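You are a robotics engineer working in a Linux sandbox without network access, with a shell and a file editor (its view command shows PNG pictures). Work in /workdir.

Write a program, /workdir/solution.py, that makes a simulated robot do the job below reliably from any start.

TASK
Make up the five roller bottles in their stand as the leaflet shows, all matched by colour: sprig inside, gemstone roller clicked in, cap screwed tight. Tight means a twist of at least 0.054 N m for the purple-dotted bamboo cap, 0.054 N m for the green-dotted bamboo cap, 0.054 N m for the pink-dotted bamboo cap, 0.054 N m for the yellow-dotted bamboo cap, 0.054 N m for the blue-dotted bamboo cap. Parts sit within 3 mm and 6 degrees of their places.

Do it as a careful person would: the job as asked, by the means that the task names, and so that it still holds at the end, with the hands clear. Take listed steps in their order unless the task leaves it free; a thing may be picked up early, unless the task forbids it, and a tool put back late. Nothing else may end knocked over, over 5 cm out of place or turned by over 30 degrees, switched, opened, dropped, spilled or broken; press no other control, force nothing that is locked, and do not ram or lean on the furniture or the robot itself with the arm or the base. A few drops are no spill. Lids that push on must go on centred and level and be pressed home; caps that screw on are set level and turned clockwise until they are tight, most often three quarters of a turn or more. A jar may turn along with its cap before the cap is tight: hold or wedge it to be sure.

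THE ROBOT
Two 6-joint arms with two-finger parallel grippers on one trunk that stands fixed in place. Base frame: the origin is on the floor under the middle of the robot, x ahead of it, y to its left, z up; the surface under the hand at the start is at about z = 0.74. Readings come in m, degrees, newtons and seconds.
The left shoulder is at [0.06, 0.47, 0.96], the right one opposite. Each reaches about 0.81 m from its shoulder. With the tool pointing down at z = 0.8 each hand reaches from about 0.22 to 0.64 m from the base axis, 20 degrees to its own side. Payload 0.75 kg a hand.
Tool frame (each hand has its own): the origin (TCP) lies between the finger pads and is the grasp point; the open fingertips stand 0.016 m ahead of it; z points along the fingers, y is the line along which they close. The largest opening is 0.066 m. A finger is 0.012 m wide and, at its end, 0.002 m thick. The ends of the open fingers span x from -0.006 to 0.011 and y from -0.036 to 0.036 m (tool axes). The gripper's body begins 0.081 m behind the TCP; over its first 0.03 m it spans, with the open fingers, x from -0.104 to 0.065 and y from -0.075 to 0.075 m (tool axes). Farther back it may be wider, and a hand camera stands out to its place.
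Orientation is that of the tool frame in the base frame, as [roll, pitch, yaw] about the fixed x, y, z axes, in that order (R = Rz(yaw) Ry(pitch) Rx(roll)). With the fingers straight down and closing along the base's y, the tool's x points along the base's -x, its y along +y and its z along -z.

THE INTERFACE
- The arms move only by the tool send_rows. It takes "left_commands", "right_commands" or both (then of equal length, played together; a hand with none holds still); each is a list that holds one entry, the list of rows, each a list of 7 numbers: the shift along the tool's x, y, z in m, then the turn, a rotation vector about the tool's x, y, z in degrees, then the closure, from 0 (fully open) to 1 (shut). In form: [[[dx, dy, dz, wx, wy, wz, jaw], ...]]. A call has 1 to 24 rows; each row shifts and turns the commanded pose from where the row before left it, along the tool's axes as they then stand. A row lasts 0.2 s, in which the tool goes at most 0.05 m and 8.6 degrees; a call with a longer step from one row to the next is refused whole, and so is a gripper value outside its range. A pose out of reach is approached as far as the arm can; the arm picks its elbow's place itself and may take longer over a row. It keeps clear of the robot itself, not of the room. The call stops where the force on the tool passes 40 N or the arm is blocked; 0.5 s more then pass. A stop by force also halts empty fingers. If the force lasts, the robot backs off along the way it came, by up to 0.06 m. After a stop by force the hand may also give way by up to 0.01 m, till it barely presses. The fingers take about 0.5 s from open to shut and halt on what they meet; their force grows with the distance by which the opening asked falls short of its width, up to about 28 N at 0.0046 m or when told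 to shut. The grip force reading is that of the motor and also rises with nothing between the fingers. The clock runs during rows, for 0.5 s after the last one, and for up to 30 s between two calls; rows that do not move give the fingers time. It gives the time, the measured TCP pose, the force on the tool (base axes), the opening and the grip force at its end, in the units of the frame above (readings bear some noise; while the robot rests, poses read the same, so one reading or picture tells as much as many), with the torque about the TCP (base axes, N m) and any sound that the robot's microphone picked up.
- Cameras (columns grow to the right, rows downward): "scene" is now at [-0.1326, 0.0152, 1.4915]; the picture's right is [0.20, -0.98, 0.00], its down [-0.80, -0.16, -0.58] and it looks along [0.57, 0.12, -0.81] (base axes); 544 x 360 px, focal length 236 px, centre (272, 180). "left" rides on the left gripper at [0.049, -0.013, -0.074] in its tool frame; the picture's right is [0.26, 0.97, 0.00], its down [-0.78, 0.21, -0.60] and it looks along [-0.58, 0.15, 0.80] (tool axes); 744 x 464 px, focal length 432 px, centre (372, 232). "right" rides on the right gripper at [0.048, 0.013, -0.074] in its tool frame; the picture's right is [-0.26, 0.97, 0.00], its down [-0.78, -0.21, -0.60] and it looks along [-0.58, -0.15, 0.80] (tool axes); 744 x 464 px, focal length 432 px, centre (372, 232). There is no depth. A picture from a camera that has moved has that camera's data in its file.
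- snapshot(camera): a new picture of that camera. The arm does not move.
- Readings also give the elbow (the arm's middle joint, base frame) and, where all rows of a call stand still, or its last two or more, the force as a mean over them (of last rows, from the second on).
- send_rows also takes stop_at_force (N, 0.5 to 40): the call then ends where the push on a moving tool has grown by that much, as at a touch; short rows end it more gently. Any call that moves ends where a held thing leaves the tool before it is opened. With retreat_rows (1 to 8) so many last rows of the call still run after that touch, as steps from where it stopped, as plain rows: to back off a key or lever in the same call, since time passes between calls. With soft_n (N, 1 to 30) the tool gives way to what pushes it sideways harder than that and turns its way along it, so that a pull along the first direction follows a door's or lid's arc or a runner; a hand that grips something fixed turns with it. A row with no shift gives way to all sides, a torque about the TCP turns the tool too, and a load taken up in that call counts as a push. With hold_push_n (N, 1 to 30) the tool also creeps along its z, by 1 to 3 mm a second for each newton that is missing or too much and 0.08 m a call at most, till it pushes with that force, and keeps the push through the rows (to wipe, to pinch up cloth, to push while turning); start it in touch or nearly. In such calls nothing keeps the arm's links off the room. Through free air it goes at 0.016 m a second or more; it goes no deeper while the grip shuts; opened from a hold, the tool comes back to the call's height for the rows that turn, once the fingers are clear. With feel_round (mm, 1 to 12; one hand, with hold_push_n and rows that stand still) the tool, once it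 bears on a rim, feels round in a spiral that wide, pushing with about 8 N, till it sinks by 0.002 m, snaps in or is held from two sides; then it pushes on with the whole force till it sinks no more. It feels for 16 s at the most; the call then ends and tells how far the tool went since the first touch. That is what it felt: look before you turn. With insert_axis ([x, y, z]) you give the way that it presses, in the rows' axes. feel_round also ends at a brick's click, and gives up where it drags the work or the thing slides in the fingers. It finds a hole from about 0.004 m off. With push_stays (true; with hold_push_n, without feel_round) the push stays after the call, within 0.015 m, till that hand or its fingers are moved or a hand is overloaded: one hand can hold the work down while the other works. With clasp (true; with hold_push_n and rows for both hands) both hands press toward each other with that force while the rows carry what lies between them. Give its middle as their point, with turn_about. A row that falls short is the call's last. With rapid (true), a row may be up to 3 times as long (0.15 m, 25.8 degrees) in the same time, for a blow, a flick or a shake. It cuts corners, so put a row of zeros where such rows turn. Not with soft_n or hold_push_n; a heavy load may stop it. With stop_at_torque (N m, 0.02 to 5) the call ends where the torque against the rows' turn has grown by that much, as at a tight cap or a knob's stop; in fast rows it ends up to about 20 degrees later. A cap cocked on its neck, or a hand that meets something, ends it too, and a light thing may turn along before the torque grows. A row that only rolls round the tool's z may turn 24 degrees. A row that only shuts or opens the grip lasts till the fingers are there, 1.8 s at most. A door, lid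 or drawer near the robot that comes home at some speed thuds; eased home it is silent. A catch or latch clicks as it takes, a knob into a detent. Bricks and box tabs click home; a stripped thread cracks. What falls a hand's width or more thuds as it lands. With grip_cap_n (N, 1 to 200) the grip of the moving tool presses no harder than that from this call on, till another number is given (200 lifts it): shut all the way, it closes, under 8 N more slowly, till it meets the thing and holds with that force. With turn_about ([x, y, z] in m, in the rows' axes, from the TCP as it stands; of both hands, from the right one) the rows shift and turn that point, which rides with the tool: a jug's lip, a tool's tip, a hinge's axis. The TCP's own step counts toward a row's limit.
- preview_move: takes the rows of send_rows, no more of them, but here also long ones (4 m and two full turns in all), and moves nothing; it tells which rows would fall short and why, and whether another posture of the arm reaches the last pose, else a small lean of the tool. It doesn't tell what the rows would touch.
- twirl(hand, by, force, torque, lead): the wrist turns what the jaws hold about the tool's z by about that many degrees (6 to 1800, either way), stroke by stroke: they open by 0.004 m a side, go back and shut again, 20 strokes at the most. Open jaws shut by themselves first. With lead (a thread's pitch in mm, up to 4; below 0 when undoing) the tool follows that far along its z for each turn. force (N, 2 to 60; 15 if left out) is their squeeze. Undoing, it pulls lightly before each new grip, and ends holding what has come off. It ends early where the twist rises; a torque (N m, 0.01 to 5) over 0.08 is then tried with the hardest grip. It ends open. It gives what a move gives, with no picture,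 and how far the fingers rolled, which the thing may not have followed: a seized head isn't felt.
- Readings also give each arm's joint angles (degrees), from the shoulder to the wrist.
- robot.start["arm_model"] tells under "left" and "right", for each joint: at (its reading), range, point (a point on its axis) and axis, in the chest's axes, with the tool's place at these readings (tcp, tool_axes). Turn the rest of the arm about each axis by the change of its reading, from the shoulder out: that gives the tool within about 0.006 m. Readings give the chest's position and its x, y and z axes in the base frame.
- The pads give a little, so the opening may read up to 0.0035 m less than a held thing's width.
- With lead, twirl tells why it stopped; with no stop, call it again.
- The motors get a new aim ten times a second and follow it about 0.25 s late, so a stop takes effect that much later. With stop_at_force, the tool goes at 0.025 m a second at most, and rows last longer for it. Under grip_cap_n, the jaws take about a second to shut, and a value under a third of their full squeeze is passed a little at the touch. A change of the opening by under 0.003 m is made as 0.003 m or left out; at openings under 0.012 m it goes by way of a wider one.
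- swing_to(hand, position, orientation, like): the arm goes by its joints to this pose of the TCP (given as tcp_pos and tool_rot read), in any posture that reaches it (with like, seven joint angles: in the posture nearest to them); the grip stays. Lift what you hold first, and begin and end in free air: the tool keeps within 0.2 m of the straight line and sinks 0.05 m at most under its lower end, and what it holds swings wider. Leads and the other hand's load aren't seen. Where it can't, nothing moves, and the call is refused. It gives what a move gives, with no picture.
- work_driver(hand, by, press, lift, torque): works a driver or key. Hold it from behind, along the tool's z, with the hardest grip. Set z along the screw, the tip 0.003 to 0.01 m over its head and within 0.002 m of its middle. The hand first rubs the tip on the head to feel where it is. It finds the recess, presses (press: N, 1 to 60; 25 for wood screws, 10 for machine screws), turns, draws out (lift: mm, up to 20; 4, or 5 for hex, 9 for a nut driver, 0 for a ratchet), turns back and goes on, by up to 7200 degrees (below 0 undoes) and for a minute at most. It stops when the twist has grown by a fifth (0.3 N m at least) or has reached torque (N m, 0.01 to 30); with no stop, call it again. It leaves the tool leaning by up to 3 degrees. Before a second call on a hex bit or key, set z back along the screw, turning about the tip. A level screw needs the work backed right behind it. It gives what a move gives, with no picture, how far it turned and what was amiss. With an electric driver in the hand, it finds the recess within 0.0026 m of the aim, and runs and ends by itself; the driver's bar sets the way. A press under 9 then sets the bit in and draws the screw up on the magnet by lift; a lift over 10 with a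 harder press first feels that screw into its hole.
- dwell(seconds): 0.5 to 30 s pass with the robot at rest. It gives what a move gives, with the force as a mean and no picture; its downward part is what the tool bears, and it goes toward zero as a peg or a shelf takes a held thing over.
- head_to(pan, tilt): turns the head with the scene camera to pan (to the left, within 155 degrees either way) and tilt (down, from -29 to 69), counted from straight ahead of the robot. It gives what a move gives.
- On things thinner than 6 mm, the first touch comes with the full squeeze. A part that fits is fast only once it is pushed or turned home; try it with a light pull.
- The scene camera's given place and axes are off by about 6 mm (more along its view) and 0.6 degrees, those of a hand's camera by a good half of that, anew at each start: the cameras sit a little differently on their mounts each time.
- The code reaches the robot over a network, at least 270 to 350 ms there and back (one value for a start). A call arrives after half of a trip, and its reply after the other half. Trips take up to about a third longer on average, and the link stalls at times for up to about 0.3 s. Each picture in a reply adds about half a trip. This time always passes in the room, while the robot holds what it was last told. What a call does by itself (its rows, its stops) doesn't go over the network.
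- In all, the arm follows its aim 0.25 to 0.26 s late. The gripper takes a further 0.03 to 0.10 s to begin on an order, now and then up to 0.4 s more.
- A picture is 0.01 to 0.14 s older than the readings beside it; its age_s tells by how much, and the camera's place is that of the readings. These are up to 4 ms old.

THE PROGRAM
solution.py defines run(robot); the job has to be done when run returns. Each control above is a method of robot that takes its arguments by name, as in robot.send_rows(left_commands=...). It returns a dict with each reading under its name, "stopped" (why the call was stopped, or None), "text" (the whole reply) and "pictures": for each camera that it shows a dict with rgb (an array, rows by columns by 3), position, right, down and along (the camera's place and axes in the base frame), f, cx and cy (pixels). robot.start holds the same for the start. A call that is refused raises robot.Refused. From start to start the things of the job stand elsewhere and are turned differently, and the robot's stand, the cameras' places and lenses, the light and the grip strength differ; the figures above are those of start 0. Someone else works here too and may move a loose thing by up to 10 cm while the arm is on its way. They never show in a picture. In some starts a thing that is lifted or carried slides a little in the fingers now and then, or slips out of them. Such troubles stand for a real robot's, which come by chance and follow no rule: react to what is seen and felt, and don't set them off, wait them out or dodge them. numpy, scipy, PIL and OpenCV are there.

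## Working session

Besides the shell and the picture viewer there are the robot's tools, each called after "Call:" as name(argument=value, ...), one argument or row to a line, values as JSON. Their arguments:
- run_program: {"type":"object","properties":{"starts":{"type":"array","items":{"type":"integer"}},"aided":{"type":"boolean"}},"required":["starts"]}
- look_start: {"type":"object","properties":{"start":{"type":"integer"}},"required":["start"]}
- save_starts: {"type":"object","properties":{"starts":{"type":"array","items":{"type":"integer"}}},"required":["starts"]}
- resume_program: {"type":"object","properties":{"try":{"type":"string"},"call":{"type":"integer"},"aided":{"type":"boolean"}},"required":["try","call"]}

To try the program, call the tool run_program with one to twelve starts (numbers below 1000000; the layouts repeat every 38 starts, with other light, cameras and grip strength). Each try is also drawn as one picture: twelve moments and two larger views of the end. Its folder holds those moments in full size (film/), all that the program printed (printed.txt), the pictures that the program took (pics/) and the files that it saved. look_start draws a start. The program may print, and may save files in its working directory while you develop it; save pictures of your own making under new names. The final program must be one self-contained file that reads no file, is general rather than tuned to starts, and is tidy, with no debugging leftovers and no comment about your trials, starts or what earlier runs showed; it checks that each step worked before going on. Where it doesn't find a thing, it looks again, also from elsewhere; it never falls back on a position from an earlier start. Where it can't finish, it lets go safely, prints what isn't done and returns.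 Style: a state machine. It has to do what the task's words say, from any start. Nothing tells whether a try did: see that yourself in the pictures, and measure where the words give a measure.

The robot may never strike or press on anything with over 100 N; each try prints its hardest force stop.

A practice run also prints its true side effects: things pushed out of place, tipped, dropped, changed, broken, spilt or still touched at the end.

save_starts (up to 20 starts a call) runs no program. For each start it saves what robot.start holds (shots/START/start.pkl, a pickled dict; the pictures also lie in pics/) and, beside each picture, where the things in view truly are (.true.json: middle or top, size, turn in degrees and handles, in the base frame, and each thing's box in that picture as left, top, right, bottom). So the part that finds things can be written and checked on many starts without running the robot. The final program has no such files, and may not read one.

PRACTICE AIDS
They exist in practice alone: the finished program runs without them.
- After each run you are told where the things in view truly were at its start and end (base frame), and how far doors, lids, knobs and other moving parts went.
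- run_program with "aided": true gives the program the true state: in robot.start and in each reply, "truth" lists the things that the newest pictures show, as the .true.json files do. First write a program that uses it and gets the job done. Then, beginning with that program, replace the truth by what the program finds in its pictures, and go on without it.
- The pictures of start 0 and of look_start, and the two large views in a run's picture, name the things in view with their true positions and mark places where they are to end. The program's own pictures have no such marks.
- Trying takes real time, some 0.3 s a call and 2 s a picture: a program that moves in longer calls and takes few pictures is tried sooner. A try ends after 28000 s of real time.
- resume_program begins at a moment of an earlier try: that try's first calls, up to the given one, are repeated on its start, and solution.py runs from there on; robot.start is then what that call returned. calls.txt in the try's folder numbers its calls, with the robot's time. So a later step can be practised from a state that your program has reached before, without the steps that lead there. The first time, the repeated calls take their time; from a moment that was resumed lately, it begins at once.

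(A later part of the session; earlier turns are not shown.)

```bash
cd /workdir && cat src/d_shape.py src/e_see.py
```

```text
# ---------------------------------------------------------------- the hand's shape

def along_edges(corners, spacing):
    """Points along the lines between successive corners."""
    corners = np.asarray(corners, float)
    return np.vstack([np.linspace(a, b, int(np.linalg.norm(b - a) / spacing) + 2)[:-1] for a, b in zip(corners, corners[1:])] + [corners[-1:]])


def box_skin(low, high, spacing):
    axes = [np.linspace(a, b, int((b - a) / spacing) + 2) for a, b in zip(low, high)]
    points = np.stack(np.meshgrid(*axes), -1).reshape(-1, 3)
    return points[((points == low) | (points == high)).any(1)]


FINGER = np.vstack([along_edges(edge, 5.0) for edge in (
    [(-22, 4, -72), (-31, 3, -42), (-1, 0, 16), (9, 0, 16), (17, 2, -25), (27, 3, -38), (27, 4, -52)],
    [(-25, 28, -72), (-31, 28, -42), (-27, 26, -32), (-1, 2, 16), (9, 2, 16), (17, 23, -25), (27, 28, -38), (27, 28, -52), (20, 28, -72)],
    [(4, 2, 16), (-4, 26, -32)])]) / 1000
BODY = np.vstack([box_skin(low, high, 16.0) for low, high in (
    ((-36, -77, -98), (22, 77, -72)), ((22, -77, -100), (33, 77, -95)), ((38, -24, -94), (65, 24, -70)),
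    ((-34, -32, -215), (32, 32, -98)), ((-104, -40, -155), (-34, 40, -92)))]) / 1000


def hand_points(width):
    """Points on the hand, tool axes; the fingers' come first."""
    finger = FINGER + [0, width / 2, 0]
    return np.vstack([finger, finger * [1, -1, 1], BODY])


SKIN = np.r_[np.zeros(2 * len(FINGER)), np.full(len(BODY), 0.005)]


# ---------------------------------------------------------------- the parts and how they look

COLOURS = {"purple": (0.22, 0.55), "green": (-0.5, -0.58), "pink": (0.55, 0.27), "yellow": (0.13, -1.15), "blue": (-0.42, 0.55)}
STAND_TOP, HOLE_FLOOR, HOLE_X, DOT_X = 0.028, 0.006, 0.005, -0.02
STAND_BOX = (np.array([-0.032, -0.122, 0.0]), np.array([0.032, 0.122, STAND_TOP]))
SLOT_Y = {colour: 0.092 - 0.046 * i for i, colour in enumerate(COLOURS)}
STRIP_HOLES = [(-0.075, 0.136 + 0.036 * i) for i in range(5)]
CIRCLE = np.stack([np.cos(np.arange(20) * np.pi / 10), np.sin(np.arange(20) * np.pi / 10)], 1) * 1.008


class Kind:
    """A body of revolution as convex pieces: (look, rings), a ring being (height above the foot, radius) in mm."""

    def __init__(self, name, length, radius, looks, pieces, mark, rest_tilt=0.0):
        self.name, self.length, self.radius, self.looks, self.rest_tilt = name, length / 1000, radius / 1000, looks, rest_tilt
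        self.mark = (mark - length / 2) / 1000
        clouds = [np.vstack([np.c_[CIRCLE * r, np.full(len(CIRCLE), h - length / 2)] for h, r in rings]) / 1000 for _, rings in pieces]
        ends = np.cumsum([0] + [len(cloud) for cloud in clouds])
        self.points = np.vstack(clouds)
        self.pieces = [(looks.index(look), cloud[:, 2].mean(), slice(a, b)) for (look, _), cloud, a, b in zip(pieces, clouds, ends, ends[1:])]


BOTTLE = Kind("bottle", 88, 11.5, ("oil", "colour"), [("oil", [(3, 9), (50, 9)]), ("colour", [(56, 11.6), (69, 11.6)])], 62.5)
SPRIG = Kind("sprig", 62, 3.2, ("stem", "colour"), [("stem", [(0, 0.8), (22, 0.8)]), ("colour", [(22, 2.2), (27, 3.1), (52, 3.0), (60, 1.7)])], 42)
ROLLER = Kind("roller", 22, 7.2, ("white", "colour"), [
    ("white", [(0, 4.5), (1, 5), (8, 5)]), ("white", [(8, 7.5), (10, 7.5)]), ("white", [(10, 6.8), (16.5, 6.8), (18.5, 5.2)]),
    ("colour", [(18.5, 4.7), (20, 3.9), (21.3, 2.5), (22, 0.5)])], 11, rest_tilt=4.0)
CAP = Kind("cap", 30, 11.5, ("bamboo", "colour", "hollow"), [
    ("hollow", [(-0.01, 8.2)]), ("bamboo", [(0, 11.5), (29, 11.5), (30, 10.5)]), ("colour", [(30.01, 8)])], 15)
DOT = Kind("dot", 0, 7.25, ("dot colour",), [("dot colour", [(0, 7.25)])], 0)


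class Thing:
    """A part: its middle and its axis from the foot (the end that goes in first) to the top."""

    def __init__(self, kind, colour, centre, axis):
        self.kind, self.colour, self.centre, self.axis = kind, colour, np.asarray(centre, float), unit(axis)

    def __str__(self):
        return f"{self.colour or 'a'} {self.kind.name}"

    def at(self, height):
        return self.centre + self.axis * (height - self.kind.length / 2)

    @property
    def foot(self):
        return self.at(0.0)

    @property
    def lies(self):
        return abs(self.axis[2]) < 0.7

    def carried(self, T):
        return Thing(self.kind, self.colour, apply(T, self.centre), T[:3, :3] @ self.axis)

    def points(self):
        x, y, z = self.axis if self.axis[2] >= 0 else -self.axis
        k = 1 / (1 + z)
        return self.kind.points @ np.array([[1 - k * x * x, -k * x * y, -x], [-k * x * y, 1 - k * y * y, -y], self.axis]) + self.centre


def ground(points):
    """The height of the table, the board or its strips under these points."""
    points = np.asarray(points)
    z = np.full(points.shape[:-1], TABLE)
    for low, high in (BOARD, SPRIG_STRIP, ROLLER_STRIP):
        z = np.where(((points[..., :2] > low[:2]) & (points[..., :2] < high[:2])).all(-1), high[2], z)
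    return z


def level(heading):
    return np.array([np.cos(np.radians(heading)), np.sin(np.radians(heading)), 0.0])


def bearing(v):
    return np.degrees(np.arctan2(v[1], v[0]))


def lying(kind, colour, place, heading, floor):
    axis = level(heading) - UP * np.tan(np.radians(kind.rest_tilt))
    return Thing(kind, colour, [place[0], place[1], floor + kind.radius], axis)


def standing(kind, colour, place, floor, way=1.0):
    return Thing(kind, colour, [place[0], place[1], floor + kind.length / 2], UP * way)


def tints(rgb):
    """Log ratios red/green and blue/green, which hardly change with the light, and the log brightness."""
    logs = np.log(np.asarray(rgb, np.float32) + 6)
    return logs[..., 0] - logs[..., 1], logs[..., 2] - logs[..., 1], logs[..., 1]


def likeness(look, red, blue, light):
    """How much pixels look like a material; about 1 more on it than beside it."""
    if look == "colour":
        return np.max([likeness(colour, red, blue, light) for colour in COLOURS], 0)
    if look.startswith("dot "):
        return 0.7 * likeness(look[4:], red, blue, light) + 0.9 * (light + blue * (COLOURS[look[4:]][1] > 0))
    if look in COLOURS:
        r, b = COLOURS[look]
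        size = (r * r + b * b) ** 0.5
        along, across = (red * r + blue * b) / size ** 2, abs(red * b - blue * r) / size
        least = 0.45 if look == "yellow" else 0.3
        if look in ("pink", "purple"):
            along = along * (1 + np.clip((light - 4.9) / 0.4, 0, 1))  # they pale in strong light
        return np.clip((along - least) / (0.8 - least), 0, 1) * np.clip(2.2 - across / 0.12, 0, 1) * np.clip((light - 2.9) / 0.4, 0, 1)
    if look == "bamboo":
        return 0.7 * np.clip((-blue - 0.15 - 0.8 * abs(red - 0.15)) / 0.25, 0, 1.2) + 0.7 * (light + red)
    if look == "white":
        return 1.2 * (light + np.minimum(0, np.minimum(red, blue))) - 2.0 * np.minimum(abs(red - blue), 0.3)
    if look == "hollow":
        return -0.6 * light - likeness("colour", red, blue, light)
    if look == "oil":
        return 1.6 * np.clip(-blue - 0.7 * red, 0.0, 0.5)
    return np.clip(-blue - red, 0, 0.6) - 0.5 * light


def hidden_by_fingers(picture):
    mask = np.zeros(picture.rgb.shape[:2], np.uint8)
    for side in (1, -1):
        for piece in FINGER[FINGER[:, 2] >= -0.0255], FINGER[FINGER[:, 2] <= -0.0245]:
            uv = picture.project(apply(picture.tool, (piece + [0, picture.width / 2, 0]) * [1, side, 1]))
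            cv2.fillConvexPoly(mask, cv2.convexHull(np.clip(uv, -5000, 5000).astype(np.int32)), 1)
    return cv2.dilate(mask, np.ones((9, 9), np.uint8))


def blurred(image, sigma):
    return cv2.GaussianBlur(image, (0, 0), sigma).reshape(image.shape)


class Patch:
    """The part of a picture round a thing, resampled to a fixed scale and filtered so that outlines stand out."""

    def __init__(self, picture, thing, reach, pixel, edge):
        self.picture, self.eye = picture, picture.T[:3, 3]
        zoom = max(0.03, (thing.centre - self.eye) @ picture.T[:3, 2]) / picture.f / pixel
        uv = picture.project(thing.points()) * zoom
        limit = np.array(picture.rgb.shape[1::-1]) * zoom
        corner = np.clip(uv.min(0) - reach / pixel, 0, limit - 8)
        size = tuple(int(v) for v in np.clip(uv.max(0) + reach / pixel, corner + 8, limit) - corner)
        warp = np.c_[np.eye(2) * zoom, -corner]
        self.zoom, self.corner, self.edge = zoom, corner, edge / pixel
        rgb = picture.rgb if zoom > 0.7 else blurred(picture.rgb, 0.4 / zoom)
        self.rgb = cv2.warpAffine(rgb, warp, size, borderMode=cv2.BORDER_REPLICATE)
        self.valid = (cv2.warpAffine(picture.hidden, warp, size, borderValue=1) == 0).astype(np.float32)[..., None]
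        self.spread = [blurred(self.valid, self.edge * k) + 1e-4 for k in (0.25, 1.0)]
        seen = tints(self.rgb)
        looks = [look.replace("colour", thing.colour or "colour") for look in thing.kind.looks]
        layers, self.inks = [likeness(look, *seen).astype(np.float32) for look in looks], [tuple(row) for row in np.eye(4)]
        if thing.kind is BOTTLE:
            glare = cv2.morphologyEx(layers[0], cv2.MORPH_CLOSE, np.ones((int(0.009 / pixel),) * 2, np.uint8))
            layers[0] = np.where(self.rgb.min(-1) > 190, glare, layers[0])
            self.inks[1] = (float(thing.colour in ("green", "yellow")), 1, 0, 0)
        self.evidence = self.outlines(np.stack(layers, -1))

    def outlines(self, image):
        image = image * self.valid
        return self.valid * (blurred(image, self.edge * 0.25) / self.spread[0] - blurred(image, self.edge) / self.spread[1])

    def draw(self, thing, points):
        canvas = np.zeros_like(self.evidence)
        uv = (np.clip(self.picture.project(points) * self.zoom - self.corner, -2000, 2000) * 16).astype(np.int32)
        eye_height = (self.eye - thing.centre) @ thing.axis
        for look, _, span in sorted(thing.kind.pieces, key=lambda piece: -abs(piece[1] - eye_height)):
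            cv2.fillConvexPoly(canvas, cv2.convexHull(uv[span]), self.inks[look], cv2.LINE_8, 4)
        if thing.kind is BOTTLE:
            rings = [cv2.convexHull(ring) for ring in np.split(uv[-2 * len(CIRCLE):], 2)]
            if abs(eye_height - BOTTLE.mark) > 0.0065:
                cv2.fillConvexPoly(canvas, rings[int(eye_height > BOTTLE.mark)], (0, 0.15, 0, 0), cv2.LINE_8, 4)
            area, through = cv2.intersectConvexConvex(*(ring.astype(np.float32) for ring in rings))
            if area > 0:
                cv2.fillConvexPoly(canvas, through.astype(np.int32), (0, 0, 0, 0), cv2.LINE_8, 4)
        return canvas

    def score(self, thing, points):
        return float(np.vdot(self.draw(thing, points), self.evidence))

    def agreement(self, thing):
        """Sums over the thing's outline: model times picture, model squared, picture squared."""
        model = self.outlines(self.draw(thing, thing.points()))
        near = blurred(abs(model), self.edge * 0.7) > 0.03
        return np.array([np.vdot(model, self.evidence), np.vdot(model, model), np.vdot(self.evidence * near, self.evidence)])


class Sight:
    """A thing as several pictures show it."""

    def __init__(self, pictures, thing, fine=True, reach=0.016):
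        scale = (0.006, 0.0004, 0.0014) if fine else (reach, 0.001, 0.0035)
        self.patches = [Patch(picture, thing, *scale) for picture in pictures]
        self.step = scale[2] * 0.7

    def score(self, thing):
        points = thing.points()
        return sum(patch.score(thing, points) for patch in self.patches)

    def match(self, thing):
        """0 to 1: how well the outlines agree, less where they are faint."""
        both, model, seen = sum(patch.agreement(thing) for patch in self.patches) + 1e-6
        return float(both / np.sqrt(model * seen) * np.clip(both / model / 0.35, 0, 1))

    def fit(self, thing, shifts, turns=()):
        """The pose that fits best, shifted along and turned about the given axes."""
        shifts, turns = np.reshape(shifts, (-1, 3)), np.reshape(turns, (-1, 3)) / (0.4 * max(thing.kind.length, 0.01))

        def posed(x):
            axis = cv2.Rodrigues(x[len(shifts):] @ turns)[0] @ thing.axis if len(turns) else thing.axis
            return Thing(thing.kind, thing.colour, thing.centre + x[:len(shifts)] @ shifts, axis)

        n = len(shifts) + len(turns)
        x = np.zeros(n)
        for step in (self.step, -0.5 * self.step):
            options = {"initial_simplex": x + np.vstack([np.zeros(n), np.eye(n)]) * step, "xatol": 0.08 * self.step, "fatol": np.inf, "maxfev": 30 * n}
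            x = minimize(lambda v: -self.score(posed(v)), x, method="Nelder-Mead", options=options).x
        return posed(x)

    def settle(self, thing):
        """The best pose of a thing that rests level at its present height."""
        return self.fit(thing, np.eye(3)[:2], [UP] if thing.lies else [])


def views_of(thing, pictures, most=5):
    """The nearest pictures that show the thing clear of the fingers."""
    points = np.vstack([thing.at(thing.kind.length / 2 + thing.kind.mark) + np.vstack([np.eye(3), -np.eye(3)]) * 0.006])
    good = []
    for picture in pictures:
        uv = picture.project(points)
        if picture.within(uv, 4).all() and not picture.hidden[uv[:, 1].astype(int), uv[:, 0].astype(int)].any():
            good.append(picture)
    def cost(picture):
        ray = picture.T[:3, 3] - points.mean(0)
        end_on = thing.kind in (BOTTLE, SPRIG) and abs(unit(ray) @ thing.axis) > 0.93
        return np.linalg.norm(ray) + 0.2 * end_on

    return sorted(good, key=cost)[:most]


def from_above(pictures, window, height, front=0.0, pixel=0.0025):
    """The pictures laid on a surface and seen from above, each grid point moved by `front` toward the camera."""
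    x, y = np.meshgrid(*(np.arange(a, b, pixel) for a, b in zip(*window)), indexing="ij")
    grid = np.stack([x, y, 0 * x], -1)
    grid[..., 2] = height(grid)
    layers = []
    for picture in pictures:
        toward = (picture.T[:3, 3] - grid) * [1, 1, 0]
        uv = picture.project(grid + toward * (front / (np.linalg.norm(toward, axis=-1, keepdims=True) + 1e-6)))
        valid = picture.within(uv, 2) & (sample(picture.hidden, uv) == 0)
        if valid.any():
            layers.append((tints(sample(blurred(picture.rgb, 1.0), uv)), valid.astype(np.float32)))
    return grid, layers


def spots(view, look, radius, most):
    """Places where a blob of that look and size stands out all round in all the pictures, the clearest first."""
    grid, layers = view
    size = radius / (grid[1, 0, 0] - grid[0, 0, 0])
    ring = [np.round(level(heading)[:2] * size * 1.9).astype(int) for heading in range(0, 360, 45)]
    total, count = np.zeros(grid.shape[:2], np.float32), 0.5
    for seen, valid in layers:
        weight = blurred(valid, size * 0.45)
        image = blurred(likeness(look, *seen).astype(np.float32) * valid, size * 0.45) / (weight + 1e-3)
        rise = np.sort([(image - np.roll(image, step, (0, 1))) * np.roll(weight, step, (0, 1)) for step in ring], 0)[:4].mean(0)
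        weight = valid * blurred(valid, size) ** 4
        total, count = total + weight * np.sqrt(np.clip(rise, 0, 0.5)), count + weight
    total = blurred(total / count, size * 0.3)
    peaks = (total == cv2.dilate(total, np.ones((5, 5), np.uint8))) & (total > 0.1)
    return grid[peaks][np.argsort(-total[peaks])[:most]]


def best_pose(kind, colour, spot, upright, pictures):
    """The resting pose that fits best round a spot, and how well it matches."""
    guesses = rest_guesses(kind, colour, spot, upright)
    pictures = views_of(guesses[0], pictures, 4)
    if not pictures:
        return guesses[0], 0.0
    sight = Sight(pictures, guesses[0], fine=False, reach=0.02 + kind.length * (kind.mark > 0 and not upright))
    thing = max((sight.settle(guess) for guess in sorted(guesses, key=sight.score)[-1 if upright else -3:]), key=sight.score)
    if not upright and sight.match(thing) > 0.12:
        guesses = sorted(rest_guesses(kind, colour, thing.at(kind.length / 2 + kind.mark), upright), key=sight.score)[-3:]
        thing = max([thing] + [sight.settle(guess) for guess in guesses], key=sight.score)
    if sight.match(thing) < 0.2:
        return thing, 0.0
    return refined(thing, pictures)


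def refined(thing, pictures):
    sight, options = Sight(pictures, thing), [thing]
    if thing.kind in (ROLLER, CAP):
        options.append(Thing(thing.kind, thing.colour, thing.centre, thing.axis * ([-1, -1, 1] if thing.lies else -1)))
    thing = max((sight.settle(option) for option in options), key=sight.score)
    if thing.lies or thing.kind is CAP:
        thing = true_rest(thing, pictures)
    return thing, Sight(pictures, thing, fine=False).match(thing)


def rest_guesses(kind, colour, spot, upright):
    """The ways in which a thing whose mark shows at that spot may rest."""
    near = [spot + np.array([i, j, 0]) * 0.35 * kind.radius for i in range(-3, 4) for j in range(-3, 4) if i * i + j * j < 11]
    near.sort(key=lambda place: np.linalg.norm(place - spot))
    if upright:
        return [standing(kind, colour, place, 0.0 if kind is SPRIG else ground(place)) for place in near]
    marks = [spot] + [spot + level(heading) * 0.7 * kind.radius for heading in range(0, 360, 72)]
    poses = [(mark - level(heading) * kind.mark, heading) for i, mark in enumerate(marks) for heading in range(i * 7, 360, 20 if i == 0 else 30)]
    guesses = [lying(kind, colour, place, heading, float(ground(place))) for place, heading in poses]
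    return guesses + [standing(kind, colour, place, float(ground(place)), way) for place in near[:9] for way in (1, -1) if kind is CAP]


def true_rest(thing, pictures):
    """A thing on an edge or against another rests higher or aslant: frees its pose where that fits clearly better."""
    pictures = views_of(thing, pictures)
    rays = np.array([unit(picture.T[:3, 3] - thing.centre) for picture in pictures])
    if len(rays) < 2 or (rays @ rays.T).min() > 0.96:
        return thing
    across = unit(np.cross(thing.axis, UP if thing.lies else level(0)))
    turns = [across, np.cross(across, thing.axis)]
    free = Sight(pictures, thing, fine=False).fit(thing, np.eye(3), turns)
    sight = Sight(pictures, free)
    free = sight.fit(free, np.eye(3), turns)
    differs = abs(free.centre[2] - thing.centre[2]) > 0.0015 or abs(np.arcsin(free.axis[2]) - np.arcsin(thing.axis[2])) > 0.12
    return free if differs and sight.score(free) > 1.1 * sight.score(thing) else thing


def search(kind, colour, pictures, window, most, leaflet=None):
    """Things of a kind that the pictures show in a window (low and high corner), each with its match, the best first."""
    found = []
    for upright in (True, False) if kind in (BOTTLE, SPRIG) else (False,):
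        height = kind.length / 2 + kind.mark if upright else kind.radius
        view = from_above(pictures, window, lambda grid: height + (0.0 if upright and kind is SPRIG else ground(grid)), kind.radius * upright)
        places = spots(view, colour if kind in (BOTTLE, SPRIG) else kind.looks[0], max(kind.radius, 0.005), 60)
        for spot in [spot for spot in places if leaflet is None or leaflet_gap(spot[None], leaflet)[0] > -0.002][:most]:
            if not any(np.linalg.norm(thing.centre - spot) < kind.radius for thing, match in found if match > 0.6):
                found.append(best_pose(kind, colour, spot, upright, pictures))
    kept = []
    for thing, match in sorted(found, key=lambda pair: -pair[1]):
        sunk = kind is not SPRIG and thing.centre[2] < ground(thing.centre) + 0.3 * kind.radius
        if not sunk and all(np.linalg.norm(thing.centre - other.centre) > 1.6 * kind.radius for other, _ in kept):
            kept.append((thing, match))
    return kept


def in_strip(colour, pictures):
    """The sprig of a colour in that hole of the strip in which it shows best, and its match."""
    options = []
    for hole in STRIP_HOLES:
        sprig = standing(SPRIG, colour, hole, 0.0)
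        views = views_of(sprig, pictures)
        options.append((sprig, Sight(views, sprig, fine=False).match(sprig) if views else 0.0))
    return max(options, key=lambda pair: pair[1])


def find_all(kind, colours, pictures, window, leaflet):
    """The likeliest loose things of a kind, one for each of the colours, with their matches."""
    if kind in (ROLLER, CAP):
        return search(kind, None, pictures, window, 16, leaflet)[:len(colours) + 1] if colours else []
    found = []
    for colour in colours:
        options = [in_strip(colour, pictures)] if kind is SPRIG else []
        if not options or options[0][1] < 0.2:
            options += search(kind, colour, pictures, window, 4, leaflet)[:1]
        found += sorted(options, key=lambda pair: -pair[1])[:1]
    return found


def still_there(thing, pictures):
    """A resting thing's pose, looked for right where it is expected, and how well it matches."""
    pictures = views_of(thing, pictures)
    if not pictures:
        return thing, 0.0
    thing = Sight(pictures, thing, fine=False).settle(thing)
    thing = Sight(pictures, thing).settle(thing)
    return thing, Sight(pictures, thing, fine=False).match(thing)


def in_hand(held, picture):
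    """The pose (tool axes) in which the picture shows a held part, and how well it matches."""
    thing, y = held.carried(picture.tool), picture.tool[:3, 1]
    across = unit(np.cross(y, thing.at(thing.kind.length / 2 + thing.kind.mark) - picture.T[:3, 3]))
    shifts = [y, across] + [np.cross(across, y)] * (thing.kind is BOTTLE)
    for fine in (False, True):
        thing = Sight([picture], thing, fine).fit(thing, shifts)
    return thing.carried(inverse(picture.tool)), Sight([picture], thing, fine=False).match(thing)


def colour_of(thing, pictures):
    """The colour of a roller's ball or a cap's dot; None where too little of it shows."""
    votes = np.zeros(len(COLOURS))
    for patch in Sight(views_of(thing, pictures), thing).patches:
        inside = cv2.erode(patch.draw(thing, thing.points())[..., 1], np.ones((3, 3))) * patch.valid[..., 0] > 0.5
        seen = tints(patch.rgb[inside])
        votes += [likeness(colour, *seen).sum() for colour in COLOURS]
    second, first = np.sort(votes)[-2:]
    return list(COLOURS)[votes.argmax()] if first > 40 and first > 4 * second else None


def stand_dot(stand, colour):
    return Thing(DOT, colour, apply(stand, [DOT_X, SLOT_Y[colour], STAND_TOP]), UP)


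def fit_stand(stand, pictures, fine=True):
    """The stand's pose from those of its dots that show near their expected places, and how many did."""
    expected, seen = [], []
    for colour in COLOURS:
        dot = stand_dot(stand, colour)
        views = views_of(dot, pictures, 4)
        if views:
            found = dot if fine else Sight(views, dot, fine=False).settle(dot)
            sight = Sight(views, found)
            found = sight.settle(found)
            if sight.match(found) > 0.42:
                expected.append(dot.centre)
                seen.append(found.centre)
    if not seen:
        return stand, 0
    a, b = np.array(expected) - np.mean(expected, 0), np.array(seen) - np.mean(seen, 0)
    R = rot_z(np.degrees(np.cross(a, b)[:, 2].sum() / ((a * a).sum() + 2e-4)))
    return pose(R, np.mean(seen, 0) - R @ np.mean(expected, 0)) @ stand, len(seen)


def find_stand(pictures, window):
    """The stand's pose from its row of dots; None if it doesn't show."""
    view = from_above(pictures, window, lambda grid: STAND_TOP)
    dots = [(colour, spot) for colour in COLOURS for spot in spots(view, "dot " + colour, 0.006, 6)]
    best = (2, None)
    for (one, a), (other, b) in itertools.combinations(dots, 2):
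        span = SLOT_Y[one] - SLOT_Y[other]
        if span and abs(np.linalg.norm(a - b) - span) < 0.006:
            R = rot_z(bearing(a - b) - 90)
            stand = pose(R, a - R @ [DOT_X, SLOT_Y[one], STAND_TOP])
            count = sum(np.linalg.norm(stand_dot(stand, colour).centre - spot) < 0.005 for colour, spot in dots)
            best = max(best, (count, stand), key=lambda pair: pair[0])
    if best[1] is None:
        return None
    stand, count = fit_stand(best[1], pictures, fine=False)
    return stand if count >= 2 else None


def find_leaflet(pictures):
    """The leaflet's lower front edge: a pose at its middle (x into the leaflet) and half its width; None if there is none."""
    grid, layers = from_above(pictures, ((0.145, -0.38), (0.3, 0.38)), lambda grid: TABLE)
    pale = sum(valid * (abs(red - blue) < 0.22) for (red, blue, _), valid in layers) / (sum(valid for _, valid in layers) + 1e-3)
    mask = cv2.morphologyEx((pale > 0.6).astype(np.uint8), cv2.MORPH_OPEN, np.ones((5, 15), np.uint8))
    columns = np.nonzero(mask.any(0))[0]
    if len(columns) < 60:
        return None
    edge = grid[mask.argmax(0)[columns], columns]
    pairs = [np.polyfit(edge[[i, i + 40], 1], edge[[i, i + 40], 0], 1) for i in range(0, len(edge) - 40, 3)]
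    on_line = max((abs(np.polyval(line, edge[:, 1]) - edge[:, 0]) < 0.004 for line in pairs), key=np.sum)
    line, ends = np.polyfit(edge[on_line, 1], edge[on_line, 0], 1), edge[on_line][[0, -1], 1]
    half = max(np.ptp(ends) / 2, 0.42 - np.ptp(ends) / 2)
    return pose(rot_z(-np.degrees(np.arctan(line[0]))), [np.polyval(line, ends.mean()) - 0.003, ends.mean(), TABLE]), half


def leaflet_gap(points, leaflet):
    """How far points lie outside the space that the leaning leaflet takes up."""
    p = apply(inverse(leaflet[0]), points)
    return np.max([0.34 * p[:, 2] - 0.94 * p[:, 0], abs(p[:, 1]) - leaflet[1], p[:, 2] - 0.27], 0)


def sprig_inside(bottle, picture):
    """How much the oil under a bottle's band varies from side to side, as it does with a sprig in it."""
    sideways = unit(np.cross(bottle.centre - picture.T[:3, 3], UP))
    u, z = np.meshgrid(np.arange(-0.007, 0.0071, 0.0005), np.arange(0.032, 0.045, 0.0005))
    strip = sample(picture.rgb, picture.project(bottle.foot + u[..., None] * sideways + z[..., None] * UP))
    red, blue, light = tints(blurred(strip.astype(np.float32), 1.2)[:, 4:-4] + 8)
    return float(np.median(np.linalg.norm(np.ptp([red, 0.5 * blue, 0.5 * light], axis=2), axis=0)))


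def height_in_place(seat, kind, picture):
    """The height of a part's foot in or on the bottle that belongs in a seat; None if the picture doesn't show it there."""
    bottle, match = still_there(seat, [picture])
    dev(None, "seen", bottle, match)
    if match < 0.3 or np.linalg.norm(bottle.centre - seat.centre) > 0.0035:
        return None
    if kind in (BOTTLE, SPRIG):
        dev(None, "note", "sprig", sprig_inside(bottle, picture))
        return seat.foot[2] if kind is BOTTLE or sprig_inside(bottle, picture) > 0.22 else None
    guesses = [standing(kind, bottle.colour, bottle.centre, height) for height in np.arange(0.08, 0.1, 0.001)]
    thing = max(guesses, key=Sight([picture], guesses[8], fine=False).score)
    thing = Sight([picture], thing).fit(thing, [UP, unit(np.cross(UP, thing.centre - picture.T[:3, 3]))])
    match = Sight([picture], thing, fine=False).match(thing)
    dev(None, "seen", thing, match)
    return thing.foot[2] if match > 0.3 and thing.foot[2] < 0.092 else None
```

```bash
cd /workdir && cat src/f_plan.py
```

```text
# ---------------------------------------------------------------- what stands where, and the room that it leaves

OTHER_KIT = [(np.array([0.04, y, TABLE]), np.array([0.6, 1.0, z])) for y, z in ((0.422, 0.001), (0.44, 0.037), (0.57, 0.32))]
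ROBOT_DECK = (np.array([-1.0, -1.0, 0.0]), np.array([0.203, 1.0, 0.84]))
FOOT_LEVEL = {BOTTLE.name: HOLE_FLOOR, SPRIG.name: 0.01, ROLLER.name: 0.086, CAP.name: 0.087}
NECK_TOP = HOLE_FLOOR + BOTTLE.length
BRUSH = 0.0012  # the heavy board and its strips don't mind a touch, so the fingers may come that much nearer to them


def box_gap(points, box):
    out = np.maximum(box[0] - points, points - box[1])
    out[:, 2] = points[:, 2] - box[1][2]
    return np.linalg.norm(np.maximum(out, 0), axis=1) + np.minimum(out.max(1), 0)


class World:
    """Loose parts lie in the board's frame; those made up in the stand are kept in the stand's frame."""

    def __init__(self):
        self.loose, self.made, self.stand, self.leaflet = [], {}, None, None

    def in_stand(self, kind, colour):
        return self.made[kind.name, colour].carried(self.stand)

    def seat(self, kind, colour):
        """The pose in which a part is let go at its place."""
        place = apply(self.stand, [HOLE_X, SLOT_Y[colour], 0])
        return standing(kind, colour, place, NECK_TOP - 0.034 if kind is SPRIG else FOOT_LEVEL[kind.name])

    def room(self, without=(), extra=()):
        things = [thing for thing in self.loose if not any(thing is other for other in without)] + list(extra)
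        things += [thing.carried(self.stand) for key, thing in self.made.items() if key[0] != SPRIG.name and key not in without]
        return Room(self, things)


class Room:
    """Distances to all that may not be touched; nothing counts as free under an overhang."""

    def __init__(self, world, things):
        self.world, rods = world, [(0, 0, -1, 0, 0, 1, 0.01, 0.01)]
        for thing in things:
            kind = thing.kind
            spans = {BOTTLE: ((0, 0.076, 0.0116), (0.076, 0.088, 0.0075)), ROLLER: ((0, 0.008, 0.005), (0.008, 0.021, 0.0072))}
            for low, high, radius in spans.get(kind, ((0, kind.length, kind.radius),)):
                rods.append((*thing.at((low + high) / 2), *thing.axis, (high - low) / 2, radius))
        self.rods = np.array(rods)
        self.to_stand = inverse(world.stand) if world.stand is not None else None

    def gaps(self, points):
        low, high = points.min(0) - 0.07, points.max(0) + 0.07
        rods = self.rods[((self.rods[:, :3] > low) & (self.rods[:, :3] < high))[:, :3].all(1)]
        gaps = [np.full(len(points), 0.05)]
        if len(rods):
            d = points[:, None] - rods[:, :3]
            d[..., 2] = np.maximum(d[..., 2], 0)
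            along = (d * rods[:, 3:6]).sum(-1)
            a, r = abs(along) - rods[:, 6], np.sqrt(np.maximum((d * d).sum(-1) - along ** 2, 0)) - rods[:, 7]
            gaps.append((np.hypot(np.maximum(a, 0), np.maximum(r, 0)) + np.minimum(np.maximum(a, r), 0)).min(1))
        boxes = [(SPRIG_STRIP, BRUSH), (ROLLER_STRIP, BRUSH)] + [(box, 0.0) for box in OTHER_KIT]
        gaps += [box_gap(points, box) + spare for box, spare in boxes if (box[0] < high).all() and (box[1] > low).all()]
        if self.to_stand is not None:
            gaps.append(box_gap(apply(self.to_stand, points), STAND_BOX))
        if self.world.leaflet is not None:
            gaps.append(leaflet_gap(points, self.world.leaflet))
        return np.min(gaps, 0)

    def for_hand(self, arm, T, width):
        """The hand's least distance to things, and to the board or table."""
        points = apply(T, hand_points(width))
        outside = (abs(points[:, :2]) - BOARD[1][:2]).max(1)
        floor = (points[:, 2] - np.where(outside < -BRUSH, 0.0, TABLE) - SKIN).min()
        edge = np.where((outside >= -BRUSH) & (points[:, 2] < 0), outside + BRUSH, 1.0).min()
        deck = box_gap(apply(arm.cal.to_base, points), ROBOT_DECK).min()
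        return min((self.gaps(points) - SKIN).min(), edge, deck), floor


# ---------------------------------------------------------------- grasps and plans

class Grasp:
    """A way to hold a part: the tool's pose in the part's frame (origin in its middle, z along its axis).

    `lean` is the angle between the fingers and the way to the part's foot; with `ends` the pads close on its ends.
    A `shallow` grasp uses the very tips, which lets the hand slant sideways over a lying part."""

    BITE = {"bottle": 0.0078, "sprig": 0.0025, "roller": 0.0054, "cap": 0.0078}

    def __init__(self, kind, lean, roll, height, cost=0.0, ends=False, shallow=False):
        self.kind, self.lean, self.roll, self.cost, self.ends, self.shallow = kind, lean, roll, cost, ends, shallow
        sin, cos = np.sin(np.radians(lean)), abs(np.cos(np.radians(lean)))
        beyond = np.clip((self.BITE[kind.name] - 0.005 * cos) / max(sin, 0.4), 0.003, 0.011)
        self.point = np.array([0.004, 0, 0.016 - (0.003 if shallow or (ends and kind is ROLLER) else beyond)])
        R = tool_axes(0, lean, roll + 90 * ends)
        self.T = pose(R, UP * (height - kind.length / 2) - R @ self.point)
        self.width = kind.length if ends else {SPRIG: 0.006, ROLLER: 0.0136 if height > 0.005 else 0.0105}.get(kind, 2 * kind.radius)

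    def on(self, thing, spin):
        """The tool's pose. The fingers head toward `spin` on a standing part and slant sideways by it on a lying one."""
        across = turn(thing.axis, spin) @ -UP if thing.lies else level(spin)
        y = unit(np.cross(thing.axis, across))
        return pose(np.array([np.cross(y, thing.axis), y, thing.axis]).T, thing.centre) @ self.T


def fitting_grasps(kind):
    """The grasps from which a part can be put in its place."""
    if kind is BOTTLE:
        return [Grasp(kind, lean, roll, height, abs(lean - 25) / 25 + roll / 180 + 0.6 * (height > 0.065))
                for lean in (15, 25, 35, 45, 55) for roll in (0, 180) for height in (0.06, 0.069) if roll == 0 or lean > 30]
    if kind is SPRIG:
        return [Grasp(kind, lean, roll, 0.05, abs(lean - 25) / 25 + roll / 120) for lean in (15, 25, 35, 45, 55, 65) for roll in (0, 180)]
    height = 0.0155 if kind is ROLLER else 0.021
    return [Grasp(kind, lean, 180, height, (lean - 38) / 15) for lean in (38, 43, 48)]


def carrying_grasps(kind):
    """Further grasps, good for taking a part somewhere else."""
    height = {BOTTLE: 0.046, SPRIG: 0.04, ROLLER: 0.0135, CAP: 0.015}[kind]
    grasps = [Grasp(kind, lean, roll, height, abs(lean - 90) / 60) for lean in (45, 60, 75, 90, 105, 120, 135, 143) for roll in (0, 180)]
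    if kind in (ROLLER, CAP):
        grasps += [Grasp(kind, 90, roll, kind.length / 2, 1.5 if kind is CAP else 3.0, ends=True) for roll in (0, 180)]
    return grasps


def awkward_grasps(kind):
    """Grasps for a part that lies against something."""
    heights = {BOTTLE: (0.03, 0.046, 0.064), SPRIG: (0.03, 0.04, 0.05), ROLLER: (0.002, 0.0135, 0.009, 0.017), CAP: (0.008, 0.015, 0.022)}[kind]
    return [Grasp(kind, lean, roll, height, 3 + abs(lean - 90) / 60 + 100 * abs(height - heights[1]), shallow=True)
            for lean in (45, 60, 75, 90, 105, 120, 135) for roll in (0, 180) for height in heights]


GRASPS = {kind.name: (fitting_grasps(kind), carrying_grasps(kind), awkward_grasps(kind)) for kind in (BOTTLE, SPRIG, ROLLER, CAP)}
Hold = collections.namedtuple("Hold", "cost arm grasp spin T q opening")
Plan = collections.namedtuple("Plan", "cost pick put goal final")


def posture(arm, T):
    """The better joint angles for a pose, with a cost for nearness to a stretched arm or a straight wrist."""
    best = (np.inf, None)
    for q in arm.cal.joints(T):
        if (q > LOW + 7).all() and (q < HIGH - 7).all() and 27 < q[2] < 160:
            cost = (max(0, 60 - q[2]) / 15) ** 2 + (max(0, 24 - abs(q[4])) / 10) ** 2 + (q[3] / 130) ** 2 + (max(0, abs(q[5]) - 150) / 20) ** 2
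            if cost < best[0]:
                best = (cost, q)
    return best


def backed(T):
    """Where the hand waits before it closes in on a grasp."""
    return moved(T, 0.012 * UP - 0.04 * T[:3, 2])


def spins(arm, thing, grasp):
    if thing.lies:
        return (0, -10, 10, -20, 20, -30, 30, -42, 42) if grasp.ends or grasp.shallow else (0,)
    return bearing(thing.centre - arm.cal.shoulder) + np.arange(-120, 121, 12)


def reachable(arm, thing, grasp):
    """The ways in which the arm reaches a grasp, whatever may be in the way."""
    if not thing.lies and thing.axis[2] * np.cos(np.radians(grasp.lean)) < 0.35:
        return []
    holds = []
    for spin in spins(arm, thing, grasp):
        T = grasp.on(thing, spin)
        cost, q = posture(arm, T)
        if q is not None:
            holds.append(Hold(cost + (abs(spin) / 25 if thing.lies else 0), arm, grasp, spin, T, q, None))
    return holds


def cleared(hold, room, gaps=(0.005, 0.0028, 0.0016), picking=True):
    """The hold with the opening that leaves most room and with the cost of what is lacking; None if it doesn't fit."""
    best = None
    for gap in gaps:
        opening = hold.grasp.width + 2 * gap
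        space, floor = room.for_hand(hold.arm, hold.T, opening)
        if floor < (-0.001 if hold.grasp.kind is SPRIG or hold.grasp.shallow else 0.0006) or space < -0.003:
            continue
        if picking and space > 0.0005:
            space = min(space, *(room.for_hand(hold.arm, blend(hold.T, backed(hold.T), t), opening)[0] for t in (0.4, 1.0)))
        cost = hold.cost + (max(0, 0.0042 - space) / 0.0015) ** 2 + max(0, 0.0006 - floor) / 0.001 + (gap < 0.0025) * picking * 2
        if space > 0.0005 and (best is None or cost < best.cost):
            best = hold._replace(cost=cost, opening=opening)
        if space > 0.0035:
            break
    return best


def flip_cost(pick, put):
    """The wrist is better not bent through straight with a part in the hand."""
    return 1.5 * (pick.q[4] * put.q[4] < 0)


def cheapest(holds, check, most=1):
    """The best few holds that pass a check which can only add to their cost."""
    passed = []
    for hold in sorted(holds, key=lambda hold: hold.cost):
        if len(passed) >= most and hold.cost >= passed[most - 1].cost:
            break
        hold = check(hold)
        if hold:
            passed = sorted(passed + [hold], key=lambda hold: hold.cost)
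    return passed[:most]


class Planner:
    """Finds how to get a loose part to its place: straight there, or by putting it down where it can be taken better."""

    def __init__(self, world, arms, thing, shunned=()):
        self.world, self.arms, self.thing, self.shunned = world, arms, thing, shunned
        self.fitting, self.carrying, self.awkward = GRASPS[thing.kind.name]
        self.room_now, self.room_without = world.room(), world.room(without=[thing])
        self.fits = {}

    def fitting_hold(self, arm, grasp):
        """The best hold at the part's place in the stand."""
        if (arm, grasp) not in self.fits:
            seat = self.world.seat(self.thing.kind, self.thing.colour or "pink")
            room = self.world.room(without=[self.thing, (BOTTLE.name, self.thing.colour), (ROLLER.name, self.thing.colour)])
            holds = [hold._replace(cost=1.5 * hold.cost + grasp.cost) for hold in reachable(arm, seat, grasp)
                     if posture(arm, moved(hold.T, 0.045 * UP))[1] is not None]
            self.fits[arm, grasp] = (cheapest(holds, lambda hold: cleared(hold, room, (0.003,), False)) or [None])[0]
        return self.fits[arm, grasp]

    def picks(self, arm, grasp):
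        holds = reachable(arm, self.thing, grasp)
        holds = [hold._replace(cost=hold.cost + 3 * sum(abs(hold.q - q).max() < 12 for side, q in self.shunned if side == arm.side)) for hold in holds]
        return cheapest(holds, lambda hold: cleared(hold, self.room_now))

    def direct(self):
        plans = []
        for arm, grasp in itertools.product(self.arms, self.fitting if self.thing.colour else []):
            for pick in self.picks(arm, grasp):
                put = self.fitting_hold(arm, grasp)
                if put:
                    plans.append(Plan(pick.cost + put.cost + flip_cost(pick, put), pick, put, self.world.seat(self.thing.kind, self.thing.colour), True))
        return min(plans, key=lambda plan: plan.cost, default=None)

    def all_picks(self):
        holds = []
        for grasps in self.carrying + self.fitting, self.awkward:
            if all(hold.cost > 3 for hold in holds):
                holds += [pick._replace(cost=pick.cost + grasp.cost + 0.8 * (grasp in self.fitting and self.thing.lies))
                          for arm in self.arms for grasp in grasps for pick in self.picks(arm, grasp)]
        return sorted(holds, key=lambda hold: hold.cost)

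    def resting(self, place, heading):
        if self.thing.kind is BOTTLE and heading is None:
            return standing(BOTTLE, self.thing.colour, place, 0.0)
        return lying(self.thing.kind, self.thing.colour, place, heading, 0.0)

    def free_places(self):
        places = np.array([(x, y, 0.005) for x in np.arange(-0.11, 0.12, 0.03) for y in np.arange(-0.28, 0.29, 0.035)])
        return places[self.room_without.gaps(places) > self.thing.kind.radius + 0.01]

    def is_free(self, goal):
        points = goal.points()[::4]
        return self.room_without.gaps(points).min() > 0.008 and (abs(points[:, :2]) < BOARD[1][:2] - 0.012).all()

    def best_put(self, picks, goal, limit):
        """The cheapest of the picks that can also set the part down in the goal pose, as (cost, pick, put)."""
        best = (limit, None, None)
        for pick in picks:
            if pick.cost >= best[0]:
                break
            if np.linalg.norm(goal.centre - pick.arm.cal.shoulder) < 0.8:
                holds = [hold for hold in reachable(pick.arm, goal, pick.grasp) if hold.cost + pick.cost < best[0]]
                for put in cheapest(holds, lambda hold: cleared(hold, self.room_without, (0.004,), False)):
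                    best = min(best, (pick.cost + put.cost + flip_cost(pick, put), pick, put), key=lambda option: option[0])
        return best

    def staged(self, picks):
        """A plan that sets the part down so that the next grasp can take it to its place."""
        upright = self.thing.kind is BOTTLE and not self.thing.lies
        goals = []
        for arm in self.arms:
            fits = sorted(filter(None, (self.fitting_hold(arm, grasp) for grasp in self.fitting)), key=lambda hold: hold.cost)
            fits = fits[:2] if upright else [fit for fit in fits if 35 <= fit.grasp.lean <= 55][:3]
            for fit, place in itertools.product(fits, self.free_places()):
                toward = bearing(arm.cal.shoulder - place)
                for heading in [None] if upright else toward + np.arange(-75, 76, 25):
                    goal = self.resting(place, heading)
                    T = fit.grasp.on(goal, toward + 180 if upright else 0)
                    cost, q = posture(arm, T)
                    cost += fit.cost + 2 * np.linalg.norm(place - self.thing.centre) + 2 * np.linalg.norm(place - fit.T[:3, 3])
                    if q is not None:
                        goals.append((Hold(cost, arm, fit.grasp, 0, T, q, None), goal))
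        best, limit = None, 25.0
        for take, goal in sorted(goals, key=lambda pair: pair[0].cost):
            if take.cost + picks[0].cost >= limit - 0.2:
                break
            take = self.is_free(goal) and cleared(take, self.room_without, (0.007,))
            if take:
                cost, pick, put = self.best_put(picks, goal, limit - take.cost)
                if pick:
                    limit = cost + take.cost
                    best = Plan(limit + 3, pick, put, goal, False)
        return best

    def nearer(self, picks, toward):
        """A plan that merely sets the part down in the open, near a point."""
        best, limit = None, 25.0
        for place in sorted(self.free_places(), key=lambda place: np.linalg.norm(place - toward)):
            detour = 25 * np.linalg.norm(place - toward) + 60 * max(0, 0.04 - self.room_without.gaps(place[None])[0])
            for heading in [None] if self.thing.kind is BOTTLE and not self.thing.lies else range(0, 360, 30):
                goal = self.resting(place, heading)
                if detour + picks[0].cost < limit and np.linalg.norm(goal.centre - self.thing.centre) > 0.03 and self.is_free(goal):
                    cost, pick, put = self.best_put(picks, goal, limit - detour)
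                    if pick:
                        limit = cost + detour
                        best = Plan(limit + 8, pick, put, goal, False)
        return best

    def plan(self):
        direct = self.direct()
        if direct and direct.cost < 4.5:
            return direct
        picks = self.all_picks()[:14]
        if not picks:
            return None
        plans = [plan for plan in (direct, self.staged(picks)) if plan]
        if not plans or min(plan.cost for plan in plans) > 14:
            between = sum(arm.cal.shoulder for arm in self.arms) / 2
            plans.append(self.nearer(picks, np.array([-0.04, between[1], 0.0])))
        return min(filter(None, plans), key=lambda plan: plan.cost, default=None)
```

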